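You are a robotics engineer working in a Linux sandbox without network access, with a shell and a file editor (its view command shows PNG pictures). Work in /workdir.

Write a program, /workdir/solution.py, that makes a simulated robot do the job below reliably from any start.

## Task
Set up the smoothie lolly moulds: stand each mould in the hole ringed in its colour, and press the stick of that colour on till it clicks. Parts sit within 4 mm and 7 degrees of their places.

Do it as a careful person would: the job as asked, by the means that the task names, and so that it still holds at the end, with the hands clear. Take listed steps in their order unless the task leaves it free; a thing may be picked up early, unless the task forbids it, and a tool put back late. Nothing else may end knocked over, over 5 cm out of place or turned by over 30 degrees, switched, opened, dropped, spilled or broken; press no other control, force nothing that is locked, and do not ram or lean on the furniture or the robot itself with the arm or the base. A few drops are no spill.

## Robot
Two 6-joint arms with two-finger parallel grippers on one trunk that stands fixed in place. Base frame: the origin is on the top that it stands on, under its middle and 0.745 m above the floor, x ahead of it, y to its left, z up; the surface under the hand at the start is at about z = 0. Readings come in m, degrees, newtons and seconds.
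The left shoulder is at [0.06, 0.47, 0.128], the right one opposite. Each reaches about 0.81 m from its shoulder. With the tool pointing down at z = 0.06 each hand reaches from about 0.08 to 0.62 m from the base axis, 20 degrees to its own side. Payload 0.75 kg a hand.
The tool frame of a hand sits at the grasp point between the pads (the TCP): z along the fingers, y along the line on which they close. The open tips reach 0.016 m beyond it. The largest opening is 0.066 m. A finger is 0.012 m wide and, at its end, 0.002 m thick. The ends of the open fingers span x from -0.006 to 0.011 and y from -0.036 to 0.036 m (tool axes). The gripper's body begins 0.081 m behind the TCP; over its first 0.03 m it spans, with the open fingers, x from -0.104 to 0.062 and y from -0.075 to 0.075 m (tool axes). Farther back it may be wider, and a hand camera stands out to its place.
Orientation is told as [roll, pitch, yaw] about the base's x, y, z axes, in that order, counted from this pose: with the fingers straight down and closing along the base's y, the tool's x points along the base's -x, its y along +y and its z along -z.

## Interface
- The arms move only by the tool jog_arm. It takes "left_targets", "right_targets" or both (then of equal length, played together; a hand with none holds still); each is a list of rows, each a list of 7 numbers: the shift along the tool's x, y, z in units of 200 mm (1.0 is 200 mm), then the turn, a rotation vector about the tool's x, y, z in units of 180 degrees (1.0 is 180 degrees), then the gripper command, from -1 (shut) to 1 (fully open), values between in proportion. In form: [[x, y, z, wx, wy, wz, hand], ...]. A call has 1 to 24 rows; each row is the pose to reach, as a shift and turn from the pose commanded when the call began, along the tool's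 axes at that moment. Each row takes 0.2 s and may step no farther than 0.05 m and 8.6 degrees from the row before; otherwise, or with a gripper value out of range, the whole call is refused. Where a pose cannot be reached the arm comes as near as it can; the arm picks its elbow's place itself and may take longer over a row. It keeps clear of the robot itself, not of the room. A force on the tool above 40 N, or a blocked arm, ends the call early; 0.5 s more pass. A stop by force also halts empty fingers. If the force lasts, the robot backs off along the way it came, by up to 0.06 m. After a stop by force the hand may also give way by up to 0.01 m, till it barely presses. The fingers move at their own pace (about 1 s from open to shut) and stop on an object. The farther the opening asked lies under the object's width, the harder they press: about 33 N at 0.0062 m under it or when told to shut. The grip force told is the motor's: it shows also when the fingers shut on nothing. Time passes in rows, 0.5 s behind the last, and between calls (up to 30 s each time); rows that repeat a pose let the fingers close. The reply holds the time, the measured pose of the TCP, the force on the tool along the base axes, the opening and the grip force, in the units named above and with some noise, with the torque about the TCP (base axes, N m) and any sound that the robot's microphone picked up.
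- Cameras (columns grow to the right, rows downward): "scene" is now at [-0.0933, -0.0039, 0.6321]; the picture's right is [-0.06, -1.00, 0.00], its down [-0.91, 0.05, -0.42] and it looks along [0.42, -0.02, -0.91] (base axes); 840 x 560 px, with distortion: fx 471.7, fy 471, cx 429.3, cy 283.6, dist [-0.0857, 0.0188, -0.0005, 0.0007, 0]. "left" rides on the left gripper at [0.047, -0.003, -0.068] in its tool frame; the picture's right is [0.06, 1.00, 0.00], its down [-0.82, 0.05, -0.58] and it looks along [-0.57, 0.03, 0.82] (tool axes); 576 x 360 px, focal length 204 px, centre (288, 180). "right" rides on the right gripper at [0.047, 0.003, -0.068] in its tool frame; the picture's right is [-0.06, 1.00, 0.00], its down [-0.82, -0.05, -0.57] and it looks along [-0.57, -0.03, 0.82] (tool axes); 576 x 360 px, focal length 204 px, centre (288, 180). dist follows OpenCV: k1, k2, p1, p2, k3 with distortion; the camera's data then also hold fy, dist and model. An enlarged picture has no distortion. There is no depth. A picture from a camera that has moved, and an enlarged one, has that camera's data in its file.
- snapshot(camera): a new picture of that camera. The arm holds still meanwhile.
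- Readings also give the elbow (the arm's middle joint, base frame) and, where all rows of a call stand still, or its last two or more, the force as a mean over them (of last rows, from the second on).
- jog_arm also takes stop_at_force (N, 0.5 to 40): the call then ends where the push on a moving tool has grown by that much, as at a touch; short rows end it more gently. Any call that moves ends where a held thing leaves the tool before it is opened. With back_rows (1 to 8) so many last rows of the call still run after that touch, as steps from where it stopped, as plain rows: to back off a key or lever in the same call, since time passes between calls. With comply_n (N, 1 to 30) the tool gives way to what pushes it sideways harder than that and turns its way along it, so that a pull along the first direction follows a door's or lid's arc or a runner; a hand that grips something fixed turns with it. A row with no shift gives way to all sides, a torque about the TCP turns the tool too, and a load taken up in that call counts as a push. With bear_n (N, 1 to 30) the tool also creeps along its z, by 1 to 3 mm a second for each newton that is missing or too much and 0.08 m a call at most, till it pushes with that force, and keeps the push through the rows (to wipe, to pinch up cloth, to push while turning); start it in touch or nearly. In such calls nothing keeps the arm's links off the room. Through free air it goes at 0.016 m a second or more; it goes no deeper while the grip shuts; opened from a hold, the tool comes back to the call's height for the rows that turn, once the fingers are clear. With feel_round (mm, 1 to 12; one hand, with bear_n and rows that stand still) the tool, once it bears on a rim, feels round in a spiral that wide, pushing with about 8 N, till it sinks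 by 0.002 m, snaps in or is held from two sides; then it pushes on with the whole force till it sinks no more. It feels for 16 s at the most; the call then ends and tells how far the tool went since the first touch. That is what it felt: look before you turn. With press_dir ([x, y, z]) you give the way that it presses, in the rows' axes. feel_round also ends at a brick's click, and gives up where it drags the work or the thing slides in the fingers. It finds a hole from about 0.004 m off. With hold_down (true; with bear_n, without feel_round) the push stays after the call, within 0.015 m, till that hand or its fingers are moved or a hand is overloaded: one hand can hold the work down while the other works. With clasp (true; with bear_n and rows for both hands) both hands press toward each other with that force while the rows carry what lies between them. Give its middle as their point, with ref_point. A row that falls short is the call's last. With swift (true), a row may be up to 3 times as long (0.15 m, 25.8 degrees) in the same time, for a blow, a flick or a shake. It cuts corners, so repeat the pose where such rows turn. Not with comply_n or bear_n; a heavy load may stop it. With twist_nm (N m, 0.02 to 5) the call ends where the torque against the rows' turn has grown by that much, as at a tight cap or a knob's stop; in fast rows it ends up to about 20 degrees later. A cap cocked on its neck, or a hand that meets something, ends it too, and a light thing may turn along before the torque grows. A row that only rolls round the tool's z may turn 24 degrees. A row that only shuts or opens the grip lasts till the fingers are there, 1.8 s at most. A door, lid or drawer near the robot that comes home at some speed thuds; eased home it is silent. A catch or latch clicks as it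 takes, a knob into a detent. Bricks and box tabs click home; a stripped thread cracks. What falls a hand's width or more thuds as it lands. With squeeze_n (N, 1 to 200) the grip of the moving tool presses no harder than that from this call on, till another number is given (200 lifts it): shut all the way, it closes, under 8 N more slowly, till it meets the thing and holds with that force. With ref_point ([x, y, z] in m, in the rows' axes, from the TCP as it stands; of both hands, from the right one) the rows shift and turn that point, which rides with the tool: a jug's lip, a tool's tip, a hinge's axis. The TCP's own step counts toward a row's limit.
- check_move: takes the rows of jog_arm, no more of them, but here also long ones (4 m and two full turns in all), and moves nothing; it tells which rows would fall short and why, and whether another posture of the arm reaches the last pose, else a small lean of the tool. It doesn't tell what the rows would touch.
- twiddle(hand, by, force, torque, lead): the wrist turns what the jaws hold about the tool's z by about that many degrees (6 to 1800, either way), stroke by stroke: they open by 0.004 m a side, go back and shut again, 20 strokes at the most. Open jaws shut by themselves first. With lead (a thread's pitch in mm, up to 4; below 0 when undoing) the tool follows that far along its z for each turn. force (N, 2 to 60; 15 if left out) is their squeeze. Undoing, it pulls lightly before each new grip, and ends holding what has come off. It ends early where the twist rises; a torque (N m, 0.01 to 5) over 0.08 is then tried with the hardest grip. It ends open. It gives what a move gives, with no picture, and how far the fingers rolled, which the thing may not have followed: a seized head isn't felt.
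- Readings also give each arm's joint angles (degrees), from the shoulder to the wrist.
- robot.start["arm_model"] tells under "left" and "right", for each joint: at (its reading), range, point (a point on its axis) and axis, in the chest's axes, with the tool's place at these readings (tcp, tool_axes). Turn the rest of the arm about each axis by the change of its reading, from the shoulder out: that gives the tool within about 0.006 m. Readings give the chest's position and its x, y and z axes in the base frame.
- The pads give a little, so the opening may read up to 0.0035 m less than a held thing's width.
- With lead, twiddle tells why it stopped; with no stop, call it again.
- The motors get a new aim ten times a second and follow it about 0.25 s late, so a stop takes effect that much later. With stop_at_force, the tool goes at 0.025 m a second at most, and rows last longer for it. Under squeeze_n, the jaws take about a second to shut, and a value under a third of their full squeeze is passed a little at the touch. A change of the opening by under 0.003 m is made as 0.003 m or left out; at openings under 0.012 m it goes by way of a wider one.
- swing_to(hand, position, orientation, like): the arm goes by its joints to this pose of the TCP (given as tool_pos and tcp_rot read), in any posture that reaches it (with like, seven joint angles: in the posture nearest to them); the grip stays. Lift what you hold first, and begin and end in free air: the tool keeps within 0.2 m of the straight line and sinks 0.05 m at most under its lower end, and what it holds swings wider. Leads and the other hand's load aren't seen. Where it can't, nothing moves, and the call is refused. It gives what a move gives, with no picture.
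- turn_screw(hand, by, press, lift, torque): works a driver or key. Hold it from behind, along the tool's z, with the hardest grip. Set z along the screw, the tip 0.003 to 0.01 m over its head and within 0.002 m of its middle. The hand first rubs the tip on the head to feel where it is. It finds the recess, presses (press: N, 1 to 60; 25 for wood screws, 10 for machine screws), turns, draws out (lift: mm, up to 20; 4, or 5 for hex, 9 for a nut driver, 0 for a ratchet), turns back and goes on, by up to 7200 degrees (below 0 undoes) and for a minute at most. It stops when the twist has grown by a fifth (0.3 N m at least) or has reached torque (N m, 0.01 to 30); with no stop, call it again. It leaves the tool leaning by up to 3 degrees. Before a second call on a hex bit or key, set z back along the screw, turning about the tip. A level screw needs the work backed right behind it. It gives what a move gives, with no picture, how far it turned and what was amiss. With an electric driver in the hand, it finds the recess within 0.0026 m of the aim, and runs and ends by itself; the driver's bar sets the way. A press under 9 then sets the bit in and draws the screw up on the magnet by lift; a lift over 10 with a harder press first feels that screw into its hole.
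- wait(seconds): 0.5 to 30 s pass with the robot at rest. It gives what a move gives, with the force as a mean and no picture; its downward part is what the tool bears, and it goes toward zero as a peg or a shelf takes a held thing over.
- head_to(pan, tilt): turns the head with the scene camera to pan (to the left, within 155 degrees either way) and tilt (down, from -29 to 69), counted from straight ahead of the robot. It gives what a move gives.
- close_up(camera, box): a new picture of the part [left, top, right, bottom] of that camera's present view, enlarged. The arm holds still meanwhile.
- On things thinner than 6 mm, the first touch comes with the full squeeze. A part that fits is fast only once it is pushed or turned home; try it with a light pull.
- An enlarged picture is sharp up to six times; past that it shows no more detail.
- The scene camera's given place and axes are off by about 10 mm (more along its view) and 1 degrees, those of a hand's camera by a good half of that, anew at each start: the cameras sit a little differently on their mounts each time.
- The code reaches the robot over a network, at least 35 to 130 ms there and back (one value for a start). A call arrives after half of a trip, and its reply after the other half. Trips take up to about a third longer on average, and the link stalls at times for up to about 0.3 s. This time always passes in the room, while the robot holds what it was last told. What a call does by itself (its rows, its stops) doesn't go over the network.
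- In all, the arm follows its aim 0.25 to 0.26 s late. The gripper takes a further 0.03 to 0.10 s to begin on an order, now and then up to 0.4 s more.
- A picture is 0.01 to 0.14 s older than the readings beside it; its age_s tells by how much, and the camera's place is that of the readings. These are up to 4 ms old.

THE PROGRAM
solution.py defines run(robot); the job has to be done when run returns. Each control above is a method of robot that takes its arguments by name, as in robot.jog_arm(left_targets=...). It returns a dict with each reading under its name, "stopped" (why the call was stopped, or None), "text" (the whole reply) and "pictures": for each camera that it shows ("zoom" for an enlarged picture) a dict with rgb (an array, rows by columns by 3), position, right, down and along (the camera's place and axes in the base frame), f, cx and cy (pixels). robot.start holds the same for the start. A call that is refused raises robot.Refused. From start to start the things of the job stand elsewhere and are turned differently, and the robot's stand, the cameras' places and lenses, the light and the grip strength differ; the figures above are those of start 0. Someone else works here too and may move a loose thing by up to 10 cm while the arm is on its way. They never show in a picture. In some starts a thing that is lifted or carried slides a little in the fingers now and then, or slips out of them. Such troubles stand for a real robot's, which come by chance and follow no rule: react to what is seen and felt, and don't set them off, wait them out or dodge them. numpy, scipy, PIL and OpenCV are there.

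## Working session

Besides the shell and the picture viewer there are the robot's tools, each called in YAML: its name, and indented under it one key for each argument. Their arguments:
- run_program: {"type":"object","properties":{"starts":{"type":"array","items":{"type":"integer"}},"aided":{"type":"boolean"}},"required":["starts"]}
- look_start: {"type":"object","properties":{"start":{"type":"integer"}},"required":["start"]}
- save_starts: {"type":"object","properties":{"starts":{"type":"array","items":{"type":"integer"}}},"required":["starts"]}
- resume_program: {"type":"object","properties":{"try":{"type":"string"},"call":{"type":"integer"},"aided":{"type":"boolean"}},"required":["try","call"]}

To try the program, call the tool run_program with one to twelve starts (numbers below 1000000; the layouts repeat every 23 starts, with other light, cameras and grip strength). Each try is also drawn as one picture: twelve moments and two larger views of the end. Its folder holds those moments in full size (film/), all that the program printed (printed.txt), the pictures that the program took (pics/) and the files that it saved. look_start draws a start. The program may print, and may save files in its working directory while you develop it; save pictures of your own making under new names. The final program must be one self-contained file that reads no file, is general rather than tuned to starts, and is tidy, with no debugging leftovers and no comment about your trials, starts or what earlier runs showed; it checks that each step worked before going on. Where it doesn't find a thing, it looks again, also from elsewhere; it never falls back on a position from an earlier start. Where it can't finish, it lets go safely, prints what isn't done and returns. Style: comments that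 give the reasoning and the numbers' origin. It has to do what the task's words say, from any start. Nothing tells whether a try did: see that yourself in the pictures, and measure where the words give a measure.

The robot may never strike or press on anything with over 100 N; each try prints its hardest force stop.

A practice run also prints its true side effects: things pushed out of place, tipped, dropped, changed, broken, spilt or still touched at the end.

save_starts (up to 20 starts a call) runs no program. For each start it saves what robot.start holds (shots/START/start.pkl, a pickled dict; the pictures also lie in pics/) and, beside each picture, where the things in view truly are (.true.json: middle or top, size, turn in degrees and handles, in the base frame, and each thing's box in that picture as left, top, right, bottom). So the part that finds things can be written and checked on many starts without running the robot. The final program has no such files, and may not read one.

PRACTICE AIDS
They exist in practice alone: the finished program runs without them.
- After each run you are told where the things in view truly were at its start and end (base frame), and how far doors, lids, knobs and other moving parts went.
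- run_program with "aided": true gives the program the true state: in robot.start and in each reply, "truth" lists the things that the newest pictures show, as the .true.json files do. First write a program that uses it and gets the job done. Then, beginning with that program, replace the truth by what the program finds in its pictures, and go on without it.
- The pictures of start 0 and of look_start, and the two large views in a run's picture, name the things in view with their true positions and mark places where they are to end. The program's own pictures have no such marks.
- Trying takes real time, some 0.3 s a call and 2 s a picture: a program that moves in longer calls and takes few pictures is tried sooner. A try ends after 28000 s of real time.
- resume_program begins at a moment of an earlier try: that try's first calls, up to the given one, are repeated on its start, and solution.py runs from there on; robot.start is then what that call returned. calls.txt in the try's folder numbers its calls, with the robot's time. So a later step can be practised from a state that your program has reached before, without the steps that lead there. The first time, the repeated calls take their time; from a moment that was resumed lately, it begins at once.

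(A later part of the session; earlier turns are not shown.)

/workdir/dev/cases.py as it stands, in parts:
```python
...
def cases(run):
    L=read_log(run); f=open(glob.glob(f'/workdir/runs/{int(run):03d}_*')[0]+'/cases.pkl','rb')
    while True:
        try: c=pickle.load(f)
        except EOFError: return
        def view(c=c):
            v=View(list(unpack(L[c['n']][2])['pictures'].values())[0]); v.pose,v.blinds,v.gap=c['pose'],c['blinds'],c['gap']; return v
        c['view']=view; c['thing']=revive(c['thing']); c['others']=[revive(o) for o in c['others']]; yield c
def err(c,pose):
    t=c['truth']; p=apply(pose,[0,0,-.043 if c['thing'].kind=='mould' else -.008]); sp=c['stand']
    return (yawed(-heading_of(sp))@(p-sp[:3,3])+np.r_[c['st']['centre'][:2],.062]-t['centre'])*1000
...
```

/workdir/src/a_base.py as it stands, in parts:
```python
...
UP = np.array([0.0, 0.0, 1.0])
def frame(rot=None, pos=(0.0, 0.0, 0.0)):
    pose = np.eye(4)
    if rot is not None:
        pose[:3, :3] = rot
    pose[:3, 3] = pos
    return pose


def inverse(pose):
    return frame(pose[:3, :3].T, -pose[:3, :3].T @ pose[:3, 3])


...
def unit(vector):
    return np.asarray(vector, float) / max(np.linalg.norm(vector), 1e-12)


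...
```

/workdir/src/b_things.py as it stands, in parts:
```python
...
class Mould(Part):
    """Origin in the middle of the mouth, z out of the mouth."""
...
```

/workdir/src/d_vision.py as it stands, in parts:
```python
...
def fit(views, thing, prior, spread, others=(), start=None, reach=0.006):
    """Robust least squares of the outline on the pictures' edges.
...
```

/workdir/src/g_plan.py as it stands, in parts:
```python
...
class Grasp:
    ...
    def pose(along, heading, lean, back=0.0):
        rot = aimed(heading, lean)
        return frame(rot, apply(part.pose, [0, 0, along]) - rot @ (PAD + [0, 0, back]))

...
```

```bash
cd /workdir; cat src/h_job.py src/i_job.py; cat dev/hooks.py dev/build.py dev/ev.sh dev/ed.py
```

```text
# --------------------------------------------------------------------------
# Taking a part and setting it down, with a look before every close move.
# --------------------------------------------------------------------------

class Handler(Planner):
    def park(self):
        """Out of the head's view of the work, and out of the other arm's way."""
        arm = self.arm
        pose = frame(aimed(0), (0.30, math.copysign(0.50, arm.shoulder[1]), 0.27))
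        if np.linalg.norm(arm.pose[:3, 3] - pose[:3, 3]) > 0.03:
            if self.scene.stand is None:
                arm.glide(pose, 0.025)
            else:
                self.travel(pose)

    def calibrate(self):
        """Looks at the rings from several postures, to learn how far the arm's readings are off."""
        arm, stand = self.arm, self.scene.stand
        arm.aim_opening = FULL_OPENING
        views, sightings = [], []
        for joints in self.view_poses(7):
            arm.follow(self.route(joints))
            views.append(arm.look())
            if len(views) == 1:
                arm.find_mount(views)
            view, screens = arm.seen_from(views[-1], arm.pose), self.scene.screens(stand)
            start = slide_onto(view, stand, stand.pose, (), 0.05)[0]
            rough = fit([view], stand, stand.pose, (6, 6, 0.03, 0.03), start=start, reach=0.016)
            view.pose = stand.pose @ inverse(rough.pose) @ view.pose
            found = fit([view], stand, stand.pose, (6, 6, 0.03, 0.03), screens, reach=0.004)
            dbg("sight", arm.side, rough, found)
            if found.good(0.6, 50):
                # The joints' play adds about 0.1 degrees and 0.4 mm to what the picture leaves open.
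                doubt = np.linalg.inv(found.information) + np.diag([math.radians(0.1) ** 2] * 3 + [0.0004 ** 2] * 3)
                camera = stand.pose @ inverse(found.pose) @ view.pose
                sightings.append((arm.joints, camera, np.linalg.inv(np.linalg.cholesky(doubt)), stand.pose[:3, 3]))
                arm.calibrate(sightings)
        if not arm.find_mount(views) or len(sightings) < 4:
            raise Setback(f"the {arm.side} hand's camera did not see enough")
        misses = arm.calibrate(sightings)
        dbg("calibrated", arm.side, misses, arm.errors, (arm.mount - arm.told_mount)[:3, 3] * 1000)
        arm.calibrated = True

    def spot(self, part):
        """Finds a resting part in a picture from the hand, near where it is expected."""
        view, screens = self.arm.look(), self.scene.screens(part)
        starts = part.pose, slide_onto(view, part, part.pose, screens, 0.012)[0]
        found = max((fit([view], part, part.pose, (1.0, 12, 0.008, 0.002), screens, start) for start in starts),
                    key=lambda found: found.quality)
        dbg("spot", part, found)
        if not found.good(0.5, 30):
            raise Setback(f"the {part} is not where it was expected")
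        part.pose = found.pose

    def check_hold(self, view):
        """Measures how the part sits in the fingers. They leave it free to slide and to swing between the pads."""
        arm, part, tool = self.arm, self.arm.held, self.arm.pose
        if arm.has_lost():
            raise Setback(f"the {part} slipped out of the fingers")
        screens, best = self.scene.screens(part), None
        for degrees, slide in itertools.product((0, 8, -8, 18, -18, 30, -30), (0, -0.007, 0.007)):
            swung = tool @ frame(None, PAD) @ frame(turn([0, math.radians(degrees), 0])) @ frame(None, -PAD) @ arm.hold
            found = fit([view], part, raised(swung, slide), (1.5, 3, 0.004, 0.004), screens, reach=0.005)
            # The hold that was known is given up only for one that fits clearly better.
            if best is None or found.quality > best.quality + 0.08:
                best = found
            if best.good(0.6):
                break
        dbg("hold", part, best, inverse(tool) @ best.pose)
        if not best.good(0.4):
            raise Setback(f"the {part} does not sit right in the fingers")
        arm.hold, part.pose = inverse(tool) @ best.pose, best.pose

    def take(self, part, grasp):
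        arm, hold = self.arm, inverse(grasp.pose) @ part.pose
        arm.aim_opening = grasp.width + TAKING_GAP
        self.travel(raised(grasp.pose, PICK_RISE))
        self.spot(part)
        arm.glide(raised(part.pose @ inverse(hold), PICK_RISE / 2), 0.01)
        self.spot(part)
        pose = part.pose @ inverse(hold)
        arm.settle(raised(pose, PICK_RISE / 2), level=0.0012, height=0.01)
        arm.glide(pose, 0.01, tolerance=0.008)
        miss = arm.settle(pose, level=0.0012, height=0.0012)
        dbg("at grasp", miss * 1000)
        arm.grip(SHUT, squeeze_n=part.squeeze)
        dbg("gripped", arm.opening, arm.link.reading[arm.side + "_finger_force"])
        # The pads give, and a mould's collar does too: the opening reads up to 5 mm less than the width.
        if not -0.009 < arm.opening - grasp.width < 0.004 or arm.opening < 0.005:
            arm.grip(grasp.width + TAKING_GAP)
            raise Setback(f"the fingers missed the {part}")
        arm.held, arm.held_width, arm.hold = part, grasp.width, inverse(arm.pose) @ part.pose
        self.origin = Goal(part, part.pose, PICK_RISE)
        arm.glide(raised(arm.pose, PICK_RISE), 0.01)
        self.check_hold(arm.look())

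    def aim(self, goal, planned):
        """The tool's pose, near the planned one, that puts the held part at its goal.

        Both are measured in one picture, so that the errors of arm and camera cancel.
        """
        arm, view, target, place = self.arm, self.arm.look(), goal.into, goal.pose[:3, 3]
        self.check_hold(view)
        if target is not None:
            found = fit([view], target, target.pose, (0.5, 0.5, 0.003, 0.002), self.scene.screens(target), reach=0.005)
            dbg("goal", target, found)
            if found.good(0.45, 20):
                place = apply(found.pose @ inverse(target.pose), place)
            elif found.count >= 40 * found.quality:  # enough of it is in view to tell
                raise Setback(f"the place for the {goal.part} is not as expected")
        would_be = planned @ arm.hold
        return frame(swing(would_be[:3, 2], goal.pose[:3, 2]) @ would_be[:3, :3], place) @ inverse(arm.hold)

    def put(self, goal):
        arm, part = self.arm, goal.part
        pose = goal.release(self, arm.held_width, arm.hold)[1]
        if pose is None:
            raise Setback(f"the {part} cannot be set down there as it sits in the fingers")
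        self.travel(raised(pose, goal.rise))
        pose = self.aim(goal, pose)
        miss = arm.settle(raised(pose, goal.rise - 0.004), apply(arm.hold, [0, 0, part.bounds[0, 2]]), 0.001, 0.003)
        dbg("over goal", miss * 1000)
        if isinstance(goal.into, Mould):
            self.press(goal, pose)
        else:
            self.lower(goal, pose)
        self.let_go()
        self.spot(part)

    def lower(self, goal, pose):
        """Down to 1 mm over the goal: the last look comes when the part's end is already in its hole."""
        arm, part = self.arm, goal.part
        if goal.into is not None:
            arm.glide(raised(pose, 0.02), 0.008, tolerance=0.008)
            pose = self.aim(goal, pose)
            if part.pose[2, 3] > goal.pose[2, 3] + 0.03:
                raise Setback(f"the {part} caught on the edge of its hole")
            arm.settle(raised(pose, 0.02), apply(arm.hold, [0, 0, -0.06]), 0.0007, 0.003)
        arm.glide(raised(pose, 0.002), 0.006, tolerance=0.008)
        miss = arm.settle(raised(pose, 0.001), apply(arm.hold, part.middle), 0.001, 0.001, 3)
        dbg("set down", miss * 1000)

    def press(self, goal, pose):
        """Brings the plug to the mouth and bears down till it snaps; if it does not, lifts it and aims anew."""
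        arm, stick = self.arm, goal.part
        for feel in ({}, {}, {"feel_round": 3}):
            arm.glide(raised(pose, 0.035), 0.008, tolerance=0.008)
            pose = self.aim(goal, pose)
            pose = shifted(pose, dbg_offset())
            miss = arm.settle(raised(pose, PLUG_DEPTH + 0.004), arm.hold[:3, 3], 0.0005, 0.0015)
            arm.link.heard.clear()
            arm.glide(raised(pose, 0.004), 0.002)
            dbg("entered", miss * 1000, (arm.pose - pose)[:3, 3] * 1000)
            # Push fits go home under 6 to 30 N. More than the first push is tried only on a plug that is in the mouth.
            for force in (12, 20, 30):
                arm.bear(force, **(feel if force == 12 else {}))
                gap = arm.pose[2, 3] - pose[2, 3]
                dbg("pressed", force, (arm.pose - pose)[:3, 3] * 1000, arm.link.heard)
                if "snap" in arm.link.heard or gap > PLUG_DEPTH - 0.002:
                    break
            arm.ease_off()
            dbg("eased", (arm.pose - pose)[:3, 3] * 1000, arm.link.reading["text"])
            if "snap" in arm.link.heard:
                stick.clicked = True
                return
        raise Setback(f"the {stick} did not click")

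    def let_go(self):
        arm = self.arm
        arm.held.pose = arm.pose @ arm.hold
        arm.held = None
        arm.grip(arm.held_width + LEAVING_GAP)
        arm.glide(raised(arm.pose, 0.045), 0.01)

    def back_off(self):
        """Straight up, as far as the arm can, till the fingers and their load are over the tallest thing."""
        arm = self.arm
        if arm.held and arm.has_lost():
            arm.held.pose, arm.held = None, None
        points = np.vstack([[[0, 0, 0.016]]] + ([apply(arm.hold, np.vstack(arm.held.pieces))] if arm.held else []))
        wanted = STAND_FLOOR + MOULD_LENGTH + HANDLE_TOP + 0.015 - apply(arm.pose, points)[:, 2].min()
        for rise in np.arange(wanted, 0.005, -0.02):
            path = arm.line(arm.pose, arm.joints, raised(arm.pose, rise), 0.012)
            if path and min(self.clearance(joints, arm.opening, self.scene.parts()) for joints in path[-3:]) > 0:
                return arm.follow(path)

    def set_aside(self):
        """Puts the held part back where it was, or else on the nearest free spot."""
        arm, part = self.arm, self.arm.held
        self.check_hold(arm.look())
        for goal in [self.origin] + sorted(spare_goals(self.scene, part), key=lambda goal: goal.distance(arm.pose))[:150]:
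            if goal.is_free(self.scene) and goal.release(self, arm.held_width, arm.hold)[1] is not None:
                return self.put(goal)
        raise Setback(f"there is no place to put the {part} down")

    def lay_down(self):
        """The last resort: opens the fingers with their load just over a free spot."""
        arm, part = self.arm, self.arm.held
        depth = max(arm.pose[2, 3] - apply(arm.pose @ arm.hold, np.vstack(part.pieces))[:, 2].min(), 0.02)
        for point in sorted(self.scene.free_ground(part, 0.05), key=lambda point: np.linalg.norm(point - arm.pose[:3, 3])):
            pose = frame(arm.pose[:3, :3], point + UP * (depth + 0.005))
            if self.column(pose, 0.05, arm.held_width + LEAVING_GAP, (part,)) < math.inf:
                self.travel(raised(pose, 0.05))
                arm.glide(pose, 0.008)
                break
        self.let_go()
        part.pose = None


# --------------------------------------------------------------------------
# The job.
# --------------------------------------------------------------------------

class Job:
    def __init__(self, robot):
        self.link = Link(robot)
        arms = [Arm(self.link, side) for side in ("left", "right")]
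        self.scene = Scene(self.link, arms)
        self.handlers = [Handler(arm, self.scene) for arm in arms]
        self.carries = collections.Counter()

    def in_place(self, part):
        """Within the task's 4 mm and 7 degrees; a stick must have clicked, too."""
        if part.pose is None or part.kind == "stick" and not part.clicked:
            return False
        miss = apply(part.pose, part.middle) - apply(seat(self.scene, part).pose, part.middle)
        return np.linalg.norm(miss) < 0.004 and tilt_of(part.pose) < 7

    def to_do(self):
        """Moulds before sticks and the back row first, as on the leaflet; in a row, the far end first.

        So a hand that has to lean never reaches over what it has already set down.
        """
        scene = self.scene
        for parts in (scene.moulds, scene.sticks):
            todo = [part for part in parts.values() if part.pose is not None and not self.in_place(part)]
            side = np.sign(sum(part.pose[1, 3] - scene.stand.pose[1, 3] for part in todo))
            for part in sorted(todo, key=lambda part: (COLOURS.index(part.colour) // 3, side * seat(scene, part).pose[1, 3])):
                ready = part.kind == "mould" or self.in_place(scene.moulds[part.colour])
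                if ready and not scene.sticks[part.colour].clicked and self.carries[part] < 8:
                    yield part

    def plan(self, part):
        """The grasp and the goal: the part's seat, or else a spot from which that is easier with a new grasp."""
        goal, now = seat(self.scene, part), part.pose
        options = sorted((grasp for grasp in grasps(self.handlers, part) if grasp.check() < math.inf),
                         key=lambda grasp: grasp.cost)
        if not options or not goal.is_free(self.scene):
            return None, None
        best = goal.best_carry(options) + (goal,)
        between = frame(None, (now[:3, 3] + goal.pose[:3, 3]) / 2)
        # A second carry has its own risks, counted as 3. The longer the search, the less it asks for.
        for count, spot in enumerate(sorted(spare_goals(self.scene, part), key=lambda spot: spot.distance(between))):
            if best[0] < max(8, options[0].cost + 6) + count / 100:
                break
            first, grasp = spot.best_carry(options[:12], best[0] - 3)
            if grasp:
                part.pose = spot.pose
                second = goal.best_carry(grasps(self.handlers, part), best[0] - 3 - first)[0]
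                part.pose = now
                best = min(best, (first + 3 + second, grasp, spot), key=lambda entry: entry[0])
        return best[1:]

    def carry_next(self):
        """Takes the job one part further; False if there is nothing more that can be done."""
        for part in self.to_do():
            grasp, goal = self.plan(part)
            if grasp:
                break
        else:
            return False
        handler = grasp.planner
        self.make_room_for(handler)
        dbg("carry", part, handler.arm.side, grasp.cost, grasp.pose, goal.pose)
        self.carries[part] += 1
        handler.take(part, grasp)
        handler.put(goal)
        return True

    def clear_hands(self):
        for handler in self.handlers:
            for way in (handler.set_aside, handler.lay_down):
                handler.back_off()
                if handler.arm.held:
                    try:
                        way()
                    except Setback as setback:
                        dbg("SETBACK", setback)
                        print(setback)
        for handler in self.handlers:
            handler.park()

    def calibrate(self):
        """Both arms, while the rings are still free; the left one last, as it has the first work to do."""
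        for handler in self.handlers[::-1]:
            if not handler.arm.calibrated:
                self.make_room_for(handler)
                handler.calibrate()

    def make_room_for(self, handler):
        for other in self.handlers:
            if other is not handler:
                other.park()

    def work(self):
        """Each round begins with free hands and a fresh look, so the last one checks the finished work."""
        for _ in range(20):
            try:
                self.clear_hands()
                self.scene.survey()
                self.calibrate()
                if not self.carry_next():
                    return
                while self.carry_next():
                    pass
            except Setback as setback:
                dbg("SETBACK", setback)
                print(setback)
        self.clear_hands()

    def not_done(self):
        parts = [*self.scene.moulds.values(), *self.scene.sticks.values()]
        return [str(part) for part in parts if not self.in_place(part)]


def run(robot):
    job = Job(robot)
    try:
        job.work()
    except Setback as setback:
        print(setback)
    left = job.not_done()
    print("Not done: " + ", ".join(left) if left else "All six moulds stand in their holes, with their sticks clicked on.")


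# ======================= development hooks =======================
import pickle, traceback, time, os
_LOG = []; STATE = dict(n=0, truth={}, job=None, pic=0, quiet=False)
np.set_printoptions(suppress=True, linewidth=200, precision=1)
def desc4(p):
    lean = angle_between(p[:3, 2], -UP) * (1 if p[2, 0] <= 0 else -1)
    return f"{np.round(p[:3,3]*1000,1)} h{heading_of(p,1)-90:.0f}/l{lean:.1f}"
def _fmt(a, prev):
    if isinstance(a, Fit):
        s = f"q{a.quality:.2f} n{a.count}"
        if getattr(prev, "pose", None) is not None: s += f" d{np.round((a.pose-prev.pose)[:3,3]*1000,1)} tilt{tilt_of(a.pose):.1f}"
        if hasattr(prev, "kind"):
            t = STATE["truth"].get(f"{prev.colour} lolly {prev.kind}"); j = STATE["job"]; st = STATE["truth"].get("lolly stand")
            if t and st:
                c = apply(a.pose, [0, 0, -.043 if prev.kind == "mould" else -.008]); sp = j.scene.stand.pose
                c = yawed(-heading_of(sp)) @ (c - sp[:3, 3]) + np.r_[st["centre"][:2], .062]
                s += f" TRUE-err{np.round((c-t['centre'])*1000,1)} t{t['tilt']}"
        return s
    if hasattr(a, "kind"): return f"{a.colour}-{a.kind}"
    if isinstance(a, Stand): return "stand"
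    if isinstance(a, np.ndarray) and a.shape == (4, 4): return desc4(a)
    if isinstance(a, str) and "clock" in a:
        return " | ".join(l for l in a.split("\n") if not any(k in l for k in ("_tool_pos", "_tcp_rot", "joint", "elbow", "chest", "head pan", "_torque", "truth", "_width", "finger_force")))
    if isinstance(a, float): return f"{a:.4g}"
    return str(a)
_fit0 = fit
def fit(views, thing, prior, spread, others=(), start=None, reach=0.006):
    f = _fit0(views, thing, prior, spread, others, start, reach); f.args = (views[-1], thing, prior, spread, others); return f
def _plain(o): return dict(o.__dict__, cls=type(o).__name__)
def _case(tag, f):
    v, thing, prior, spread, others = f.args; j = STATE["job"]; st = STATE["truth"].get("lolly stand")
    t = STATE["truth"].get(f"{thing.colour} lolly {thing.kind}") if hasattr(thing, "kind") else None
    with open("cases.pkl", "ab") as out:
        pickle.dump(dict(tag=tag, n=v.n, pose=v.pose, blinds=v.blinds, gap=v.gap, thing=_plain(thing), prior=prior, spread=spread, others=[_plain(o) for o in others],
                         found=f.pose, truth=t, st=st, stand=j.scene.stand.pose), out)
_view0 = View.__init__
def _view1(self, p): _view0(self, p); self.n = STATE["n"]
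View.__init__ = _view1
def dbg_offset(): return np.zeros(3)
def dbg(*args):
    if STATE.get("out"):
        for a in args:
            if isinstance(a, Fit) and args[0] != "sight": _case(args[0], a)
    if args[0] == "SETBACK" and STATE.get("out"):
        STATE.setdefault("sb", []).append(str(args[1]))
        if STATE["sb"].count(str(args[1])) >= 3 or len(STATE["sb"]) > 7: raise RuntimeError("dev stop: " + str(args[1]))
    line = f"[{STATE['n']} p{STATE['pic']}] " + " ".join(_fmt(a, args[i - 1] if i else None) for i, a in enumerate(args))
    if STATE.get("out"): STATE["out"].write(line + "\n"); STATE["out"].flush()
    elif not STATE["quiet"]: print(line)
class _Spy:
    def __init__(s, robot):
        s.robot, s.start, s.Refused = robot, robot.start, robot.Refused; s.note("start", None, robot.start)
    def note(s, name, k, r):
        for t in r.get("truth") or []:
            if isinstance(t, dict): STATE["truth"][t["name"]] = t
        if STATE.get("out"):
            c = dict(r); c["pictures"] = {n: dict(p, rgb=cv2.imencode(".png", p["rgb"], [cv2.IMWRITE_PNG_COMPRESSION, 1])[1]) for n, p in r.get("pictures", {}).items()}
            with open("log.pkl", "ab") as f: pickle.dump((name, k, c), f)
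    def __getattr__(s, name):
        def call(**k):
            STATE["n"] += 1
            try: r = getattr(s.robot, name)(**k)
            except s.Refused as e:
                s.note(name, k, dict(refused=str(e))); raise
            STATE["pic"] += bool(r.get("pictures")); s.note(name, k, r)
            if r.get("stopped") or any(w in r["text"] for w in ("sound", "thud", "hear")): dbg("EVENT", name, r["text"])
            return r
        return call
_init = Job.__init__
def _new_init(self, robot): STATE["job"] = self; _init(self, robot)
Job.__init__ = _new_init
_run = run
def run(robot):
    STATE["out"] = open("dbg.txt", "w"); t = time.process_time()
    try: _run(_Spy(robot))
    except Exception: dbg(traceback.format_exc()); print(traceback.format_exc()[-400:])
    dbg("END cpu", time.process_time() - t, "clock", STATE["job"].link.reading["clock"])
import io, base64, zlib
class _P(pickle.Pickler):
    def persistent_id(s, o):
        if isinstance(o, type) and globals().get(o.__name__) is o and o.__module__ == __name__: return "cls:" + o.__name__
        if isinstance(o, _Spy): return "robot"
        if isinstance(o, np.ndarray) and o.size > 100000: return "big"
_carry = Job.carry_next
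def _carry_saving(self):
    if STATE.get("out"):
        with open(f"state{STATE['n']}.pkl", "wb") as f:
            r = self.link.reading; self.link.reading = dict(r, pictures={}); _P(f).dump(self); self.link.reading = r
    return _carry(self)
Job.carry_next = _carry_saving
def _resumed(robot, blob):
    class U(pickle.Unpickler):
        def persistent_load(s, i): return robot if i == "robot" else None if i == "big" else globals()[i[4:]]
    job = STATE["job"] = U(io.BytesIO(zlib.decompress(base64.b64decode(blob)))).load(); job.link.reading = robot.start
    return job
import glob,sys,re
s=''.join(open(f).read() for f in sorted(glob.glob('/workdir/src/*.py')))
if 'final' in sys.argv: s=re.sub(r'(?m)^ *dbg\(.*\n','',s)
else: s+=open('/workdir/dev/hooks.py').read()+''.join(open(f).read() for f in sys.argv[1:])
compile(s,'solution.py','exec'); open('/workdir/solution.py','w').write(s); print(len(s.split('\n')),'lines')
grep -E "${2:-SETBACK|OFFSET|entered|pressed|eased|EVENT|carry|END|Trace|Error}" /workdir/runs/0$1_*/dbg.txt | sed 's/left_wrist[^|]*|//; s/left_mean[^|]*|//; s/right_wrist_force[^|]*|//; s/ h0\/l180.0//' | cut -c1-${3:-150}
def sub(f,a,b):
    f='/workdir/src/'+f; s=open(f).read(); assert s.count(a)==1,(f,s.count(a),a); open(f,'w').write(s.replace(a,b))
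```

```bash
cd /workdir; ls runs; cut -c1-170 runs/014_start12/dbg.txt | grep -v eased | head -150; tail -3 runs/014_start12/dbg.txt; cat dev/cases.py dev/bench.py dev/load.py
```

```text
003_start2
004_start0
005_start5
006_start0
007_start0
008_start0
009_start0
010_start0
011_start0
012_start0
013_start9
014_start12
[22 p19] sight right q1.00 n161 q1.00 n161 d[-1.4  7.1  0.6] tilt0.0
[25 p20] sight right q1.00 n143 q1.00 n143 d[2.8 0.4 0.3] tilt0.0
[27 p21] sight right q1.00 n164 q1.00 n164 d[-0.1 -0.2 -0.8] tilt0.0
[29 p22] sight right q0.98 n121 q0.98 n121 d[ 0.6 -0.9  0.1] tilt0.0
[31 p23] sight right q0.94 n109 q0.95 n110 d[ 0.  -0.  -0.3] tilt0.0
[33 p24] sight right q0.99 n148 q0.99 n148 d[ 0.  -0.1 -0.2] tilt0.0
[35 p25] sight right q1.00 n187 q1.00 n187 d[-0.2  0.3 -0. ] tilt0.0
[35 p25] calibrated right [0.4 0.5 0.3 0.3 0.2 0.3 0.3] [ 0.1  0.1  0.1  0.2 -0.9 -0.9 -0.1 -0.2  0.  -0.6  2.   0.9 -0.1  0.  -0.   0.7 -0.1 -0.1] [  5.    5.3 -10.7]
[39 p26] sight left q0.88 n56 q0.88 n56 d[-5.4  1.2  0.9] tilt0.0
[42 p27] sight left q1.00 n144 q1.00 n145 d[ 2.7 -1.1  3.6] tilt0.0
[44 p28] sight left q1.00 n153 q1.00 n153 d[-0.6 -0.8  0.1] tilt0.0
[46 p29] sight left q0.99 n131 q0.99 n131 d[-0.2 -0.4  0.2] tilt0.0
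[48 p30] sight left q0.98 n164 q0.98 n164 d[ 0.7  0.2 -0.5] tilt0.0
[50 p31] sight left q1.00 n126 q1.00 n126 d[-0.1  0.4  0.6] tilt0.0
[52 p32] sight left q0.95 n131 q0.95 n131 d[ 0.1 -0.   0.2] tilt0.0
[52 p32] calibrated left [0.2 0.4 0.3 0.5 0.5 0.4 0.2] [-0.2 -0.3  0.4 -0.  -0.7 -2.3  0.2  0.   0.  -1.3  1.7  1.7  0.1  0.1  0.   0.6  0.1 -0. ] [-6.8  0.1  1.7]
[52 p32] carry purple-mould left 0.9019 [337.2 335.7  23.9] h79/l-35.0 [ 311.2 -145.3  104. ] h0/l-180.0
[54 p33] spot purple-mould q0.90 n100 d[ 0.4  0.7 -0.4] tilt85.2 TRUE-err[-0.5 -0.3 -0.3] t85
[56 p34] spot purple-mould q0.70 n98 d[ 0.1 -0.   0.8] tilt85.7 TRUE-err[-0.2 -0.4  0.9] t85
[58 p34] at grasp [ 0.5 -0.3  0.1]
[59 p34] gripped 0.0389 16.9
[61 p35] hold purple-mould q0.71 n78 d[ 0.2 -0.4 -4. ] tilt85.6 TRUE-err[ 0.2 -0.4 -2.9] t86 [-3.1 -0.1  4.2] h0/l-50.3
[64 p36] hold purple-mould q0.36 n41 d[ 0.2  1.1 -0.2] tilt0.9 TRUE-err[ 0.5 -3.  -0.8] t1 [-2.2  0.2  3.4] h1/l-50.5
[64 p36] SETBACK the purple mould does not sit right in the fingers
[66 p37] hold purple-mould q0.49 n54 d[-0.1 -0.4 -0.4] tilt0.4 TRUE-err[-0.6 -4.  -0.4] t1 [-3.  -0.1  4.8] h1/l-50.2
[69 p38] hold purple-mould q0.70 n77 d[0.1 0.3 0.3] tilt86.3 TRUE-err[-0.1 -1.1 -2.9] t86 [-3.1 -0.1  4.3] h1/l-50.4
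[70 p38] over goal [-0.6 -0.7  1. ]
[72 p38] set down [-0.   0.2  0.5]
[75 p39] spot purple-mould q0.80 n107 d[-0.9  1.8 -1.5] tilt85.0 TRUE-err[ 0.3  0.2 -0.6] t85
[79 p41] confirm purple-stick q0.94 n177 d[ 0.4 -0.1 -0.4] tilt0.5 TRUE-err[ 0.6 -0.2 -1.2] t0
[80 p42] confirm blue-stick q0.93 n169 d[ 0.1 -0.1 -0.2] tilt0.6 TRUE-err[ 0.3 -0.1 -0.9] t0
[81 p43] confirm green-stick q0.97 n182 d[ 0.2 -0.2 -0.4] tilt0.4 TRUE-err[ 0.7 -0.5 -1.4] t0
[82 p44] confirm yellow-stick q0.92 n165 d[ 0.1 -0.1 -0.1] tilt0.5 TRUE-err[ 0.2 -0.1 -0.7] t0
[83 p45] confirm orange-stick q0.95 n187 d[ 0.2 -0.1 -0.3] tilt0.5 TRUE-err[ 0.4 -0.1 -1. ] t0
[84 p46] confirm red-stick q0.94 n179 d[ 0.2 -0.1 -0.2] tilt0.6 TRUE-err[ 0.4 -0.2 -1. ] t0
[85 p47] confirm purple-mould q0.54 n130 d[ 0.2 -0.7  0. ] tilt85.7 TRUE-err[ 0.2 -0.4 -0. ] t85
[86 p48] confirm blue-mould q0.77 n244 d[-0.1 -0.   0.2] tilt0.2 TRUE-err[-0.2 -0.3  0.4] t0
[87 p49] confirm green-mould q0.73 n246 d[-0.3 -0.1  0.3] tilt0.4 TRUE-err[-0.8 -0.7  0.7] t0
[88 p50] confirm yellow-mould q0.94 n278 d[-0.1  0.1  0.1] tilt0.4 TRUE-err[-0.4 -0.1  0.4] t0
[89 p51] confirm orange-mould q0.88 n275 d[-0.1 -0.1  0.3] tilt0.5 TRUE-err[-0.  -0.4  0.8] t0
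[90 p52] confirm red-mould q0.97 n314 d[ 0.3 -0.  -0.3] tilt0.7 TRUE-err[ 0.6 -0.3 -0.5] t0
[96 p58] carry blue-mould left 0.9266 [276.2 129.3  93.3] h-60/l24.0 [311.  -77.3 104. ] h0/l-180.0
[98 p59] spot blue-mould q0.94 n148 d[0.4 0.4 0.4] tilt0.2 TRUE-err[0.3 0.3 0.6] t0
[100 p60] spot blue-mould q0.85 n162 d[-0.  -0.3  0.2] tilt0.3 TRUE-err[0.  0.1 0.8] t0
[103 p60] at grasp [-1.   0.4 -1. ]
[104 p60] gripped 0.0371 17.8
[106 p61] hold blue-mould q0.61 n121 d[ 1.  -0.3 -0.6] tilt0.5 TRUE-err[-0.2 -0.6  0.2] t1 [ 1.   0.2 -4.7] h-57/l-23.4
[108 p62] hold blue-mould q0.76 n152 d[-0.   0.1  0.1] tilt0.2 TRUE-err[ 0.3 -0.6 -0.1] t0 [ 1.1  0.2 -4.9] h-57/l-23.4
[108 p62] goal stand q1.00 n116 d[-0.   0.1  0.2] tilt0.1
[109 p62] over goal [-0.2 -0.7  1.3]
[111 p63] hold blue-mould q0.79 n124 d[ 0.1 -0.4 -0.3] tilt0.9 TRUE-err[ 0.1 -1.2 -0.3] t0 [ 0.8  0.2 -4.4] h-57/l-22.8
[111 p63] goal stand q1.00 n132 d[-0.2 -0.   0.6] tilt0.1
[115 p63] set down [0.5 0.2 0.4]
[118 p64] spot blue-mould q0.87 n141 d[-0.1  0.9 -0.6] tilt0.4 TRUE-err[ 0.1 -0.2  0.5] t0
[118 p64] carry green-mould left 0.2367 [419.5 214.3  92.9] h-30/l12.0 [310.8  -9.3 104. ] h0/l-180.0
[120 p65] spot green-mould q0.92 n142 d[0.6 0.5 0.2] tilt0.1 TRUE-err[-0.2  0.1  0.6] t0
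[122 p66] spot green-mould q0.86 n160 d[-0.1  0.1  0.3] tilt0.0 TRUE-err[-0.2  0.2  0.9] t0
[128 p66] at grasp [-0.2 -1.  -0.3]
[129 p66] gripped 0.0372 17.7
[131 p67] hold green-mould q0.75 n139 d[ 1.5  1.6 -0.4] tilt0.5 TRUE-err[ 0.6  0.2 -0.2] t1 [ 0.7  0.1 -4.8] h-30/l-11.7
[133 p68] hold green-mould q0.81 n150 d[-0.  -0.1 -0.1] tilt0.7 TRUE-err[ 0.6 -0.2 -0.4] t1 [ 0.6  0.  -4.7] h-30/l-11.8
[133 p68] goal stand q0.99 n153 d[0.2 0.2 0.5] tilt0.1
[134 p68] over goal [0.2 0.  2.4]
[136 p69] hold green-mould q0.84 n129 d[ 0.2 -0.4 -0.5] tilt0.8 TRUE-err[ 0.2 -2.  -0.3] t0 [ 0.3  0.  -4.1] h-30/l-10.8
[136 p69] goal stand q0.95 n133 d[ 0.1 -0.1  0.5] tilt0.1
[140 p69] set down [0.2 0.2 0.7]
[143 p70] spot green-mould q0.92 n132 d[-0.   0.7 -0.1] tilt0.1 TRUE-err[-0.3  0.5  0.7] t0
[145 p70] carry yellow-mould right 7.439e-05 [ 393.6 -132.1   92.3] h45/l0.0 [ 243.2 -145.5  104. ] h0/l-180.0
[147 p71] spot yellow-mould q0.99 n122 d[ 0.6 -0.4 -0. ] tilt0.3 TRUE-err[ 0.  -0.4  0.3] t0
[149 p72] spot yellow-mould q0.99 n148 d[ 0.1 -0.2  0.4] tilt0.2 TRUE-err[ 0.  -0.6  0.7] t0
[153 p72] at grasp [-0.   0.3  0.7]
[154 p72] gripped 0.0371 18.1
[156 p73] hold yellow-mould q0.96 n140 d[ 0.2  0.9 -0.7] tilt0.3 TRUE-err[ 0.5 -0.6 -0.6] t0 [ 2.2 -0.1 -5.3] h42/l0.7
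[158 p74] hold yellow-mould q0.91 n131 d[-0.1 -0.1  0.2] tilt0.5 TRUE-err[-0.2 -0.4 -0.4] t1 [ 2.3 -0.1 -5.5] h42/l0.5
[158 p74] goal stand q1.00 n68 d[ 0.1 -0.1 -0.2] tilt0.0
[161 p74] over goal [ 0.4 -0.1  0.6]
[163 p75] hold yellow-mould q0.89 n109 d[ 0.1  0.2 -0.4] tilt1.3 TRUE-err[ 0.3  0.9 -0.1] t1 [ 2.1 -0.1 -5.1] h42/l1.1
[163 p75] goal stand q1.00 n75 d[0.  0.1 0.2] tilt0.1
[168 p75] set down [-1.1 -1.  -1.4]
[171 p76] spot yellow-mould q0.92 n109 d[-0.3 -0.4 -2. ] tilt0.1 TRUE-err[-0.3 -0.4  0.5] t0
[172 p76] carry orange-mould left 1.098 [145.9 197.4  81.6] h-90/l24.0 [243.  -77.5 104. ] h0/l-180.0
[174 p77] spot orange-mould q0.95 n148 d[ 0.3  0.6 -0.1] tilt0.4 TRUE-err[0.3 0.3 0.5] t0
[176 p78] spot orange-mould q0.93 n178 d[-0.2  0.   0.3] tilt0.5 TRUE-err[-0.1  0.6  0.7] t0
[179 p78] at grasp [-0.5  0.4 -1.1]
[180 p78] gripped 0.0372 18.5
[182 p79] hold orange-mould q0.82 n162 d[ 1.6 -1.4 -0.4] tilt1.1 TRUE-err[-0.4 -0.4 -0.3] t1 [ 0.6  0.1 -4.2] h-89/l-23.7
[184 p80] hold orange-mould q0.81 n161 d[0.1 0.2 0.1] tilt0.6 TRUE-err[ 0.3 -0.3 -0. ] t0 [ 0.8  0.2 -4.3] h-88/l-23.7
[184 p80] goal stand q1.00 n71 d[ 0.  -0.1  0.3] tilt0.0
[186 p80] over goal [ 0.2 -0.  -1.1]
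[188 p81] hold orange-mould q0.82 n125 d[-0.  -0.9 -0.5] tilt0.2 TRUE-err[-0.5 -1.2 -0.5] t1 [ 0.2  0.2 -3.5] h-88/l-23.9
[188 p81] goal stand q1.00 n102 d[-0.1 -0.   0.3] tilt0.1
[195 p81] set down [-0.6 -0.  -0.8]
[198 p82] spot orange-mould q0.94 n146 d[-0.4  0.  -1.5] tilt0.1 TRUE-err[ 0.1 -0.   0.6] t0
[198 p82] carry red-mould left 0.9303 [411.8   1.9  92.9] h-60/l24.0 [242.8  -9.5 104. ] h0/l-180.0
[200 p83] spot red-mould q0.95 n145 d[ 0.2 -0.1  0.4] tilt0.5 TRUE-err[ 0.4 -0.2  0.3] t0
[202 p84] spot red-mould q0.82 n160 d[-0.1  0.   0.4] tilt0.3 TRUE-err[-0.   0.1  0.6] t0
[207 p84] at grasp [0.1 0.9 0.9]
[208 p84] gripped 0.0369 17.4
[210 p85] hold red-mould q0.83 n165 d[ 0.1 -0.4 -0.4] tilt0.7 TRUE-err[-0.1 -1.2 -0.5] t0 [-0.1 -0.  -6.2] h-61/l-23.3
[212 p86] hold red-mould q0.91 n182 d[-0.1  0.2  0.2] tilt0.8 TRUE-err[ 0.3 -0.8 -0.1] t1 [ 0.  -0.1 -6.5] h-62/l-23.2
[212 p86] goal stand q0.66 n53 d[ 0.  -0.2  0.1] tilt0.0
[216 p86] over goal [-0.3  0.4  1.8]
[218 p87] hold red-mould q0.88 n135 d[ 0.1 -0.4 -0.3] tilt0.5 TRUE-err[-0.3 -1.6 -0.7] t0 [-0.3 -0.  -6. ] h-62/l-22.7
[218 p87] goal stand q0.67 n72 d[-0.1  0.   0.3] tilt0.1
[225 p87] set down [-0.6 -0.4  0.9]
[228 p88] spot red-mould q0.94 n152 d[ 0.2  0.1 -0. ] tilt0.1 TRUE-err[-0.4  0.5  0.3] t0
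[238 p88] carry green-stick right 0.5482 [ 223.4 -330.5  106.5] h89/l12.0 [310.5  -8.9 104.7] h0/l-180.0
[241 p89] spot green-stick q0.92 n66 d[-0.1  0.9 -0.9] tilt0.2 TRUE-err[ 0.4  0.7 -1.9] t0
[243 p90] spot green-stick q0.82 n75 d[-0.1  0.4 -0.6] tilt0.1 TRUE-err[ 0.3  1.  -2.5] t0
[245 p90] at grasp [ 0.4 -1.1 -0.1]
[246 p90] gripped 0.0111 24.2
[248 p91] hold green-stick q0.86 n75 d[-0.5 -0.5  1.9] tilt0.5 TRUE-err[-0.3  0.5 -0.7] t0 [ 9.  -0.1 20.3] h90/l12.1
[251 p92] hold green-stick q0.70 n60 d[-0.1 -0.1 -0. ] tilt1.1 TRUE-err[ 0.9  0.4 -0.6] t1 [ 9.1 -0.  20.4] h90/l12.1
[251 p92] goal green-mould q0.81 n55 d[ 0.5 -0.4 -0.3] tilt0.1 TRUE-err[0.2 0.2 0.3] t0
[254 p92] over goal [0.3 0.6 0.3]
[256 p93] hold green-stick q0.67 n51 d[ 0.  -0.  -0.1] tilt0.2 TRUE-err[ 0.5  0.1 -0.7] t1 [ 9.1 -0.  20.4] h89/l12.0
[256 p93] goal green-mould q0.77 n37 d[ 0.5 -0.4 -0. ] tilt0.1 TRUE-err[0.2 0.1 0.6] t0
[256 p93] OFFSET [1.5 0.  0. ]
[262 p93] entered [1. 1. 0.] [-0.3 -0.2  5.3]
[263 p93] EVENT jog_arm clock: 376.5 | left_wrist_force: [1.4, 0.2, -0.4] | left_mean force: [2.08, 0.08, 0.56] | right_wrist_force: [-1.7, -2.7, 14.0] | right_mean force
[263 p93] pressed 12 [-0.3  1.2 -0.7] {'snap'}
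[267 p94] spot green-stick q0.77 n70 d[-0.4 -1.3  0.4] tilt0.2 TRUE-err[ 0.9 -0.2 -0.6] t0
[267 p94] carry blue-stick right 0.1227 [ 298.2 -250.   106.3] h85/l0.0 [310.3 -76.7 104.5] h0/l-180.0
[269 p95] spot blue-stick q0.81 n55 d[-0.1  0.4 -1.5] tilt0.5 TRUE-err[ 0.1  0.4 -2.1] t0
[271 p96] spot blue-stick q0.85 n61 d[-0.2  0.   0.6] tilt0.6 TRUE-err[-0.1  0.4 -1.5] t0
[275 p96] at grasp [-0.3  0.7  0. ]
[276 p96] gripped 0.0111 23.9
[278 p97] hold blue-stick q0.90 n61 d[ 1.3 -1.   1. ] tilt0.2 TRUE-err[-0.5 -0.3 -1.4] t0 [ 2.8 -0.1 22.3] h90/l-0.4
[280 p98] hold blue-stick q0.76 n52 d[-0.1 -0.1  0.3] tilt0.2 TRUE-err[ 0.5  0.2 -0.8] t0 [ 3. -0. 22.] h90/l-0.6
[280 p98] goal blue-mould q0.83 n35 d[ 0.  -0.1  0. ] tilt0.4 TRUE-err[ 0.1 -0.4  0.5] t0
[282 p98] over goal [-0.8 -0.3  1.4]
[284 p99] hold blue-stick q0.72 n49 d[0.  0.  0.1] tilt0.3 TRUE-err[ 0.3 -0.1 -0.1] t0 [ 2.9 -0.  21.9] h89/l0.7
[284 p99] goal blue-mould q0.70 n16 d[ 0.2 -0.4  0.1] tilt0.4 TRUE-err[ 0.3 -0.7  0.6] t0
[284 p99] OFFSET [0. 2. 0.]
[290 p99] entered [ 0.3 -0.4  1.2] [ 2.3 -1.5  2.9]
[291 p99] EVENT jog_arm clock: 412.6 | left_wrist_force: [1.3, 0.6, 0.0] | left_mean force: [0.68, -0.14, 0.05] | right_wrist_force: [0.0, 2.3, 14.6] | right_mean force: 
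[291 p99] pressed 12 [ 1.6 -1.3 -0.2] {'snap'}
[295 p100] spot blue-stick q0.74 n51 d[-0.1 -0.9  0.2] tilt1.6 TRUE-err[ 0.   0.7 -0.4] t0
[295 p100] carry red-stick right 0.1619 [ 298.8 -330.   106.3] h79/l0.0 [243.4  -9.  104.3] h0/l-180.0
[297 p101] spot red-stick q0.93 n64 d[-0.4  0.5 -1.5] tilt0.4 TRUE-err[-0.2  0.4 -2.2] t0
[299 p102] spot red-stick q0.90 n66 d[-0.  -0.   0.2] tilt0.5 TRUE-err[-0.3  0.3 -2. ] t0
[301 p102] at grasp [ 0.2 -0.1 -0.9]
[302 p102] gripped 0.0111 24
[304 p103] hold red-stick q0.90 n63 d[-0.5 -0.2  1. ] tilt0.3 TRUE-err[-0.1  0.  -0.3] t0 [ 3.6 -0.1 22.1] h90/l0.3
[306 p104] hold red-stick q0.74 n52 d[ 0.  -0.   0.1] tilt1.0 TRUE-err[ 0.2  0.2 -0.6] t1 [ 3.6 -0.1 22. ] h89/l0.5
[306 p104] goal red-mould q0.68 n30 d[ 0.5 -0.1  0.2] tilt0.1 TRUE-err[ 0.2 -0.6  0.5] t0
[308 p104] over goal [-0.6  0.5 -0.1]
[310 p105] hold red-stick q0.69 n48 d[ 0.  -0.2  0.1] tilt0.2 TRUE-err[ 0.9 -0.4 -0.7] t0 [ 3.8 -0.1 21.9] h89/l0.5
[310 p105] goal red-mould q0.13 n2 d[ 0.2 -0.9 -0. ] tilt0.1 TRUE-err[-0.2 -1.5  0.3] t0
[310 p105] OFFSET [-2.5  0.   0. ]
[487 p153] confirm orange-stick q0.88 n146 d[-0. -0.  0.] tilt0.5 TRUE-err[-0.  -0.4 -0.7] t0
[488 p154] confirm red-stick q0.73 n121 d[ 0.2 -0.  -0.3] tilt0.3 TRUE-err[-0.  -0.6 -0.5] t0
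[488 p154] END cpu 67.61 clock 682.5
from load import *
import load
def revive(d):
    o=object.__new__(getattr(load,d['cls'])); 
    if d['cls'] in('Mould','Stick'): o.__init__(d['colour'],d['pose'])
    else: o.__dict__.update(d)
    return o
def cases(run):
    L=read_log(run); f=open(glob.glob(f'/workdir/runs/{int(run):03d}_*')[0]+'/cases.pkl','rb')
    while True:
        try: c=pickle.load(f)
        except EOFError: return
        def view(c=c):
            v=View(list(unpack(L[c['n']][2])['pictures'].values())[0]); v.pose,v.blinds,v.gap=c['pose'],c['blinds'],c['gap']; return v
        c['view']=view; c['thing']=revive(c['thing']); c['others']=[revive(o) for o in c['others']]; yield c
def err(c,pose):
    t=c['truth']; p=apply(pose,[0,0,-.043 if c['thing'].kind=='mould' else -.008]); sp=c['stand']
    return (yawed(-heading_of(sp))@(p-sp[:3,3])+np.r_[c['st']['centre'][:2],.062]-t['centre'])*1000
if __name__=='__main__':
    # cases.py run scale crop(x0,y0,x1,y1) n1 n2 ...: overlays
    run,scale=int(sys.argv[1]),float(sys.argv[2]); x0,y0,x1,y1=[int(float(a)*scale) for a in sys.argv[3].split(',')]; C=list(cases(run)); ims=[]
    for n in map(int,sys.argv[4:]):
        cs=[c for c in C if c['n']==n]; v=cs[0]['view']()
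        for c in cs: c['thing'].pose=c['found']
        im=draw(v,[(c['thing'],c['found']) for c in cs],scale,[c['thing'] for c in cs]+[o for o in cs[0]['others'] if not any(getattr(o,'colour',0)==getattr(c['thing'],'colour',1) and o.kind==c['thing'].kind for c in cs) and not isinstance(o,Stand)]); ims.append(im[y0:y1,x0:x1])
    w=max(1,int(1800//ims[0].shape[1]))
    if len(ims)>w:
        while len(ims)%w: ims.append(ims[0]*0)
    cv2.imwrite('/tmp/show.png',np.vstack([np.hstack(ims[i:i+w]) for i in range(0,len(ims),w)]))
from cases import *
import load
RUNS=[11,12,13]
C=[c for r in RUNS for c in cases(r) if c['tag'] in('hold','spot') and c['truth']]
for c in C: c['v']=c['view']()
def true_pose(c):
    # resting parts are upright; position from the truth
    t=c['truth']; sp=c['stand']; p=yawed(heading_of(sp))@(np.array(t['centre'])-np.r_[c['st']['centre'][:2],.062])+sp[:3,3]
    return p
def bench(kind='mould',tags=('hold','spot'),show=False,tilt=3,reach=.005,noise=1,**k):
    old={n:getattr(load,n) for n in k}
    for n,v in k.items(): setattr(load,n,v)
    out=''
    for tag in tags:
        rng=np.random.default_rng(0); E=[]
        for c in C:
            if c['tag']!=tag or c['thing'].kind!=kind: continue
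            th=type(c['thing'])(c['thing'].colour); pr=c['prior']
            if tag=='hold': pr=frame(turn(rng.normal(0,.025*noise,3))@pr[:3,:3],pr[:3,3]+rng.normal(0,.001*noise,3))
            f=load.fit([c['v']],th,pr,(tilt,3,.004,.004) if tag=='hold' else c['spread'],c['others'],reach=reach); e=err(c,f.pose)
            E.append((np.hypot(*e[:2]),abs(e[2]),e[2],f.quality,abs(tilt_of(f.pose)-c['truth']['tilt'])))
            if show and (E[-1][0]>1.8 or E[-1][1]>2): print(tag,c['n'],th.colour,e,round(f.quality,2))
        E=np.array(E); out+=f' {tag} n{len(E)} xy {np.sqrt((E[:,0]**2).mean()):.2f}/{E[:,0].max():.1f} z {np.sqrt((E[:,1]**2).mean()):.2f}/{E[:,1].max():.1f} bias {E[:,2].mean():.2f} q {E[:,3].mean():.3f}/{E[:,3].min():.2f} tilt {E[:,4].mean():.2f} |'
    for n,v in old.items(): setattr(load,n,v)
    print(k,tilt,reach,noise,out,flush=True)
if __name__=='__main__':
    bench(show=False)
    for h in (.004,.006): bench(COLLAR_HEIGHT=h)
    bench('stick')
import glob,pickle,json,sys,time
def _load(g,upto='z'):
    for f in sorted(glob.glob('/workdir/src/*.py')):
        if f.split('/')[-1][0]<=upto: exec(compile(open(f).read(),f,'exec'),g)
_load(globals())
np.set_printoptions(suppress=True,linewidth=170,precision=2)
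def rpose(r,h): return frame(Rotation.from_euler('xyz',r[h+'_tcp_rot'],degrees=True).as_matrix()@np.diag([-1.,1,-1]),r[h+'_tool_pos'])
def draw(view,items,scale=1,others=()):
    im=cv2.resize(np.clip(view.rgb,0,255).astype(np.uint8)[:,:,::-1],None,fx=scale,fy=scale,interpolation=cv2.INTER_CUBIC).copy()
    for thing,pose in items:
        for e in visible_edges(view,thing,pose,[o for o in others if o is not thing]):
            px=view.project(e.points); off,_,w=find_edge(view,e,px,2)
            for p,o,ww in zip(px,off,w):
                c=(255,255,255) if ww>0.2 and abs(o)<1.2 else (0,0,0) if e.tint!='dark' else (0,0,255)
                cv2.circle(im,tuple(np.rint(((p+.5)*scale-.5)*8).astype(int).tolist()),6,c,-1,cv2.LINE_AA,3)
    for b in view.blinds: cv2.polylines(im,[np.clip((b+.5)*scale,-1e5,1e5).astype(np.int32)],True,(255,255,0),1)
    return im
exec(compile(open('/workdir/dev/hooks.py').read(),'hooks','exec'),globals())
def read_log(run):
    f=open(glob.glob(f'/workdir/runs/{int(run):03d}_*')[0]+'/log.pkl','rb'); L=[]
    while True:
        try: L.append(pickle.load(f))
        except EOFError: return L
def unpack(r):
    r=dict(r); r['pictures']={n:dict(p,rgb=cv2.imdecode(p['rgb'],1)) for n,p in r.get('pictures',{}).items()}; return r
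class Done(BaseException): pass
class Replay:
    class Refused(Exception): pass
    def __init__(s,run,upto=1e9): s.L=read_log(run); s.i=0; s.start=unpack(s.L[0][2]); s.upto=upto
    def __getattr__(s,name):
        def call(**k):
            pic=('snapshot','close_up')
            if s.i+1>=len(s.L) or s.i+1>s.upto: raise Done()
            if s.L[s.i+1][0]!=name:
                if name in pic:
                    while s.i+1<len(s.L) and s.L[s.i+1][0] not in pic:
                        s.i+=1
                        if 'left_tool_pos' in s.L[s.i][2]: STATE['job'].link.reading=unpack(s.L[s.i][2])
                    if s.i+1>=len(s.L) or s.L[s.i+1][0]!=name: print('DIVERGED',s.i,name); raise Done()
                else:
                    STATE['n']=s.i
                    return dict(text='ok') if name=='check_move' else dict(STATE['job'].link.reading,pictures={},stopped=None)
            s.i+=1; STATE['n']=s.i; n,kk,r=s.L[s.i]
            if 'refused' in r: raise s.Refused(r['refused'])
            return unpack(r)
        return call
def replay(run,upto=1e9,quiet=True):
    STATE.update(n=0,pic=0,quiet=quiet)
    try: _run(_Spy(Replay(run,upto)))
    except Done: pass
    return STATE['job']
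```

```bash
cd /workdir/dev; cat > b2.py <<'E'
from cases import *
import load
C=[c for r in (11,12,13,14) for c in cases(r) if c['tag']=='hold' and c['truth'] and c['thing'].kind=='mould']
for c in C: c['v']=c['view']()
class Sq(Mould):
    def edges(s,view,pose):
        return Mould.edges(s,view,pose@s.S)
for k,b in ((0,0),(.02,0),(.04,0),(.06,0),(.03,.03),(.04,.02)):
    E=[];L=[]
    for c in C:
        tool=c['gap'][0]; pr=c['prior']; d=pr[:3,:3].T@tool[:3,1]; d[2]=0; d=unit(d); e2=np.cross(d,UP)
        th=Sq(c['thing'].colour); th.S=frame(np.eye(3)-k*np.outer(d,d)+b*np.outer(e2,e2))
        f=load.fit([c['v']],th,pr,(1.5,3,.004,.004),c['others'],reach=.005); e=err(c,f.pose)
        et=tool[:3,:3].T@e
        (L if abs(inverse(tool)[2,:3]@pr[:3,2])<.7 else E).append((*et,f.quality))
    E=np.array(E); L=np.array(L)
    print(k,b,len(E),'mean',E.mean(0),'sd',E.std(0),'| lying',L.round(2).tolist())
E
python3 b2.py
```

```text
0 0 72 mean [-0.6 -0.2  0.2  0.8] sd [0.7 0.4 0.5 0.1] | lying [[-1.41, -0.29, 2.59, 0.71], [-1.27, 0.46, 2.81, 0.36], [-2.28, -0.67, 3.35, 0.49], [-0.81, -0.14, 2.95, 0.7], [-1.02, 0.71, 3.14, 0.71], [-0.91, 0.06, 1.63, 0.57]]
0.02 0 72 mean [-0.1 -0.2 -0.3  0.8] sd [0.5 0.4 0.4 0.1] | lying [[-0.66, -0.33, 1.5, 0.69], [-0.52, 0.41, 1.78, 0.37], [-1.59, -0.72, 2.28, 0.47], [-0.09, -0.19, 1.86, 0.7], [-0.27, 0.66, 2.09, 0.7], [-0.32, -0.01, 0.64, 0.62]]
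0.04 0 72 mean [ 0.4 -0.2 -0.9  0.8] sd [0.5 0.4 0.4 0.1] | lying [[0.11, -0.37, 0.39, 0.68], [-0.95, -0.08, 2.44, 0.48], [-0.9, -0.77, 1.18, 0.48], [0.63, -0.24, 0.84, 0.72], [0.45, 0.62, 0.99, 0.7], [0.31, -0.07, -0.4, 0.61]]
0.06 0 72 mean [ 1.  -0.2 -1.6  0.8] sd [0.6 0.4 0.6 0.1] | lying [[0.82, -0.42, -0.73, 0.69], [0.08, -0.34, 0.56, 0.47], [-0.2, -0.82, 0.03, 0.48], [1.4, -0.28, -0.31, 0.72], [1.14, 0.58, -0.17, 0.72], [1.01, -0.11, -1.51, 0.57]]
0.03 0.03 72 mean [-0.1 -0.2  0.   0.8] sd [0.4 0.4 0.5 0.1] | lying [[-0.32, -0.35, 1.16, 0.71], [-0.06, 0.25, 0.92, 0.35], [-1.3, -0.74, 1.9, 0.47], [0.24, -0.21, 1.51, 0.72], [0.02, 0.64, 1.67, 0.71], [-0.1, -0.05, 0.3, 0.63]]
0.04 0.02 72 mean [ 0.3 -0.2 -0.5  0.8] sd [0.5 0.4 0.5 0.1] | lying [[0.06, -0.37, 0.49, 0.69], [-0.95, -0.09, 2.53, 0.48], [-0.94, -0.76, 1.32, 0.47], [0.61, -0.24, 0.89, 0.73], [0.41, 0.62, 1.04, 0.69], [0.25, -0.07, -0.34, 0.62]]
```

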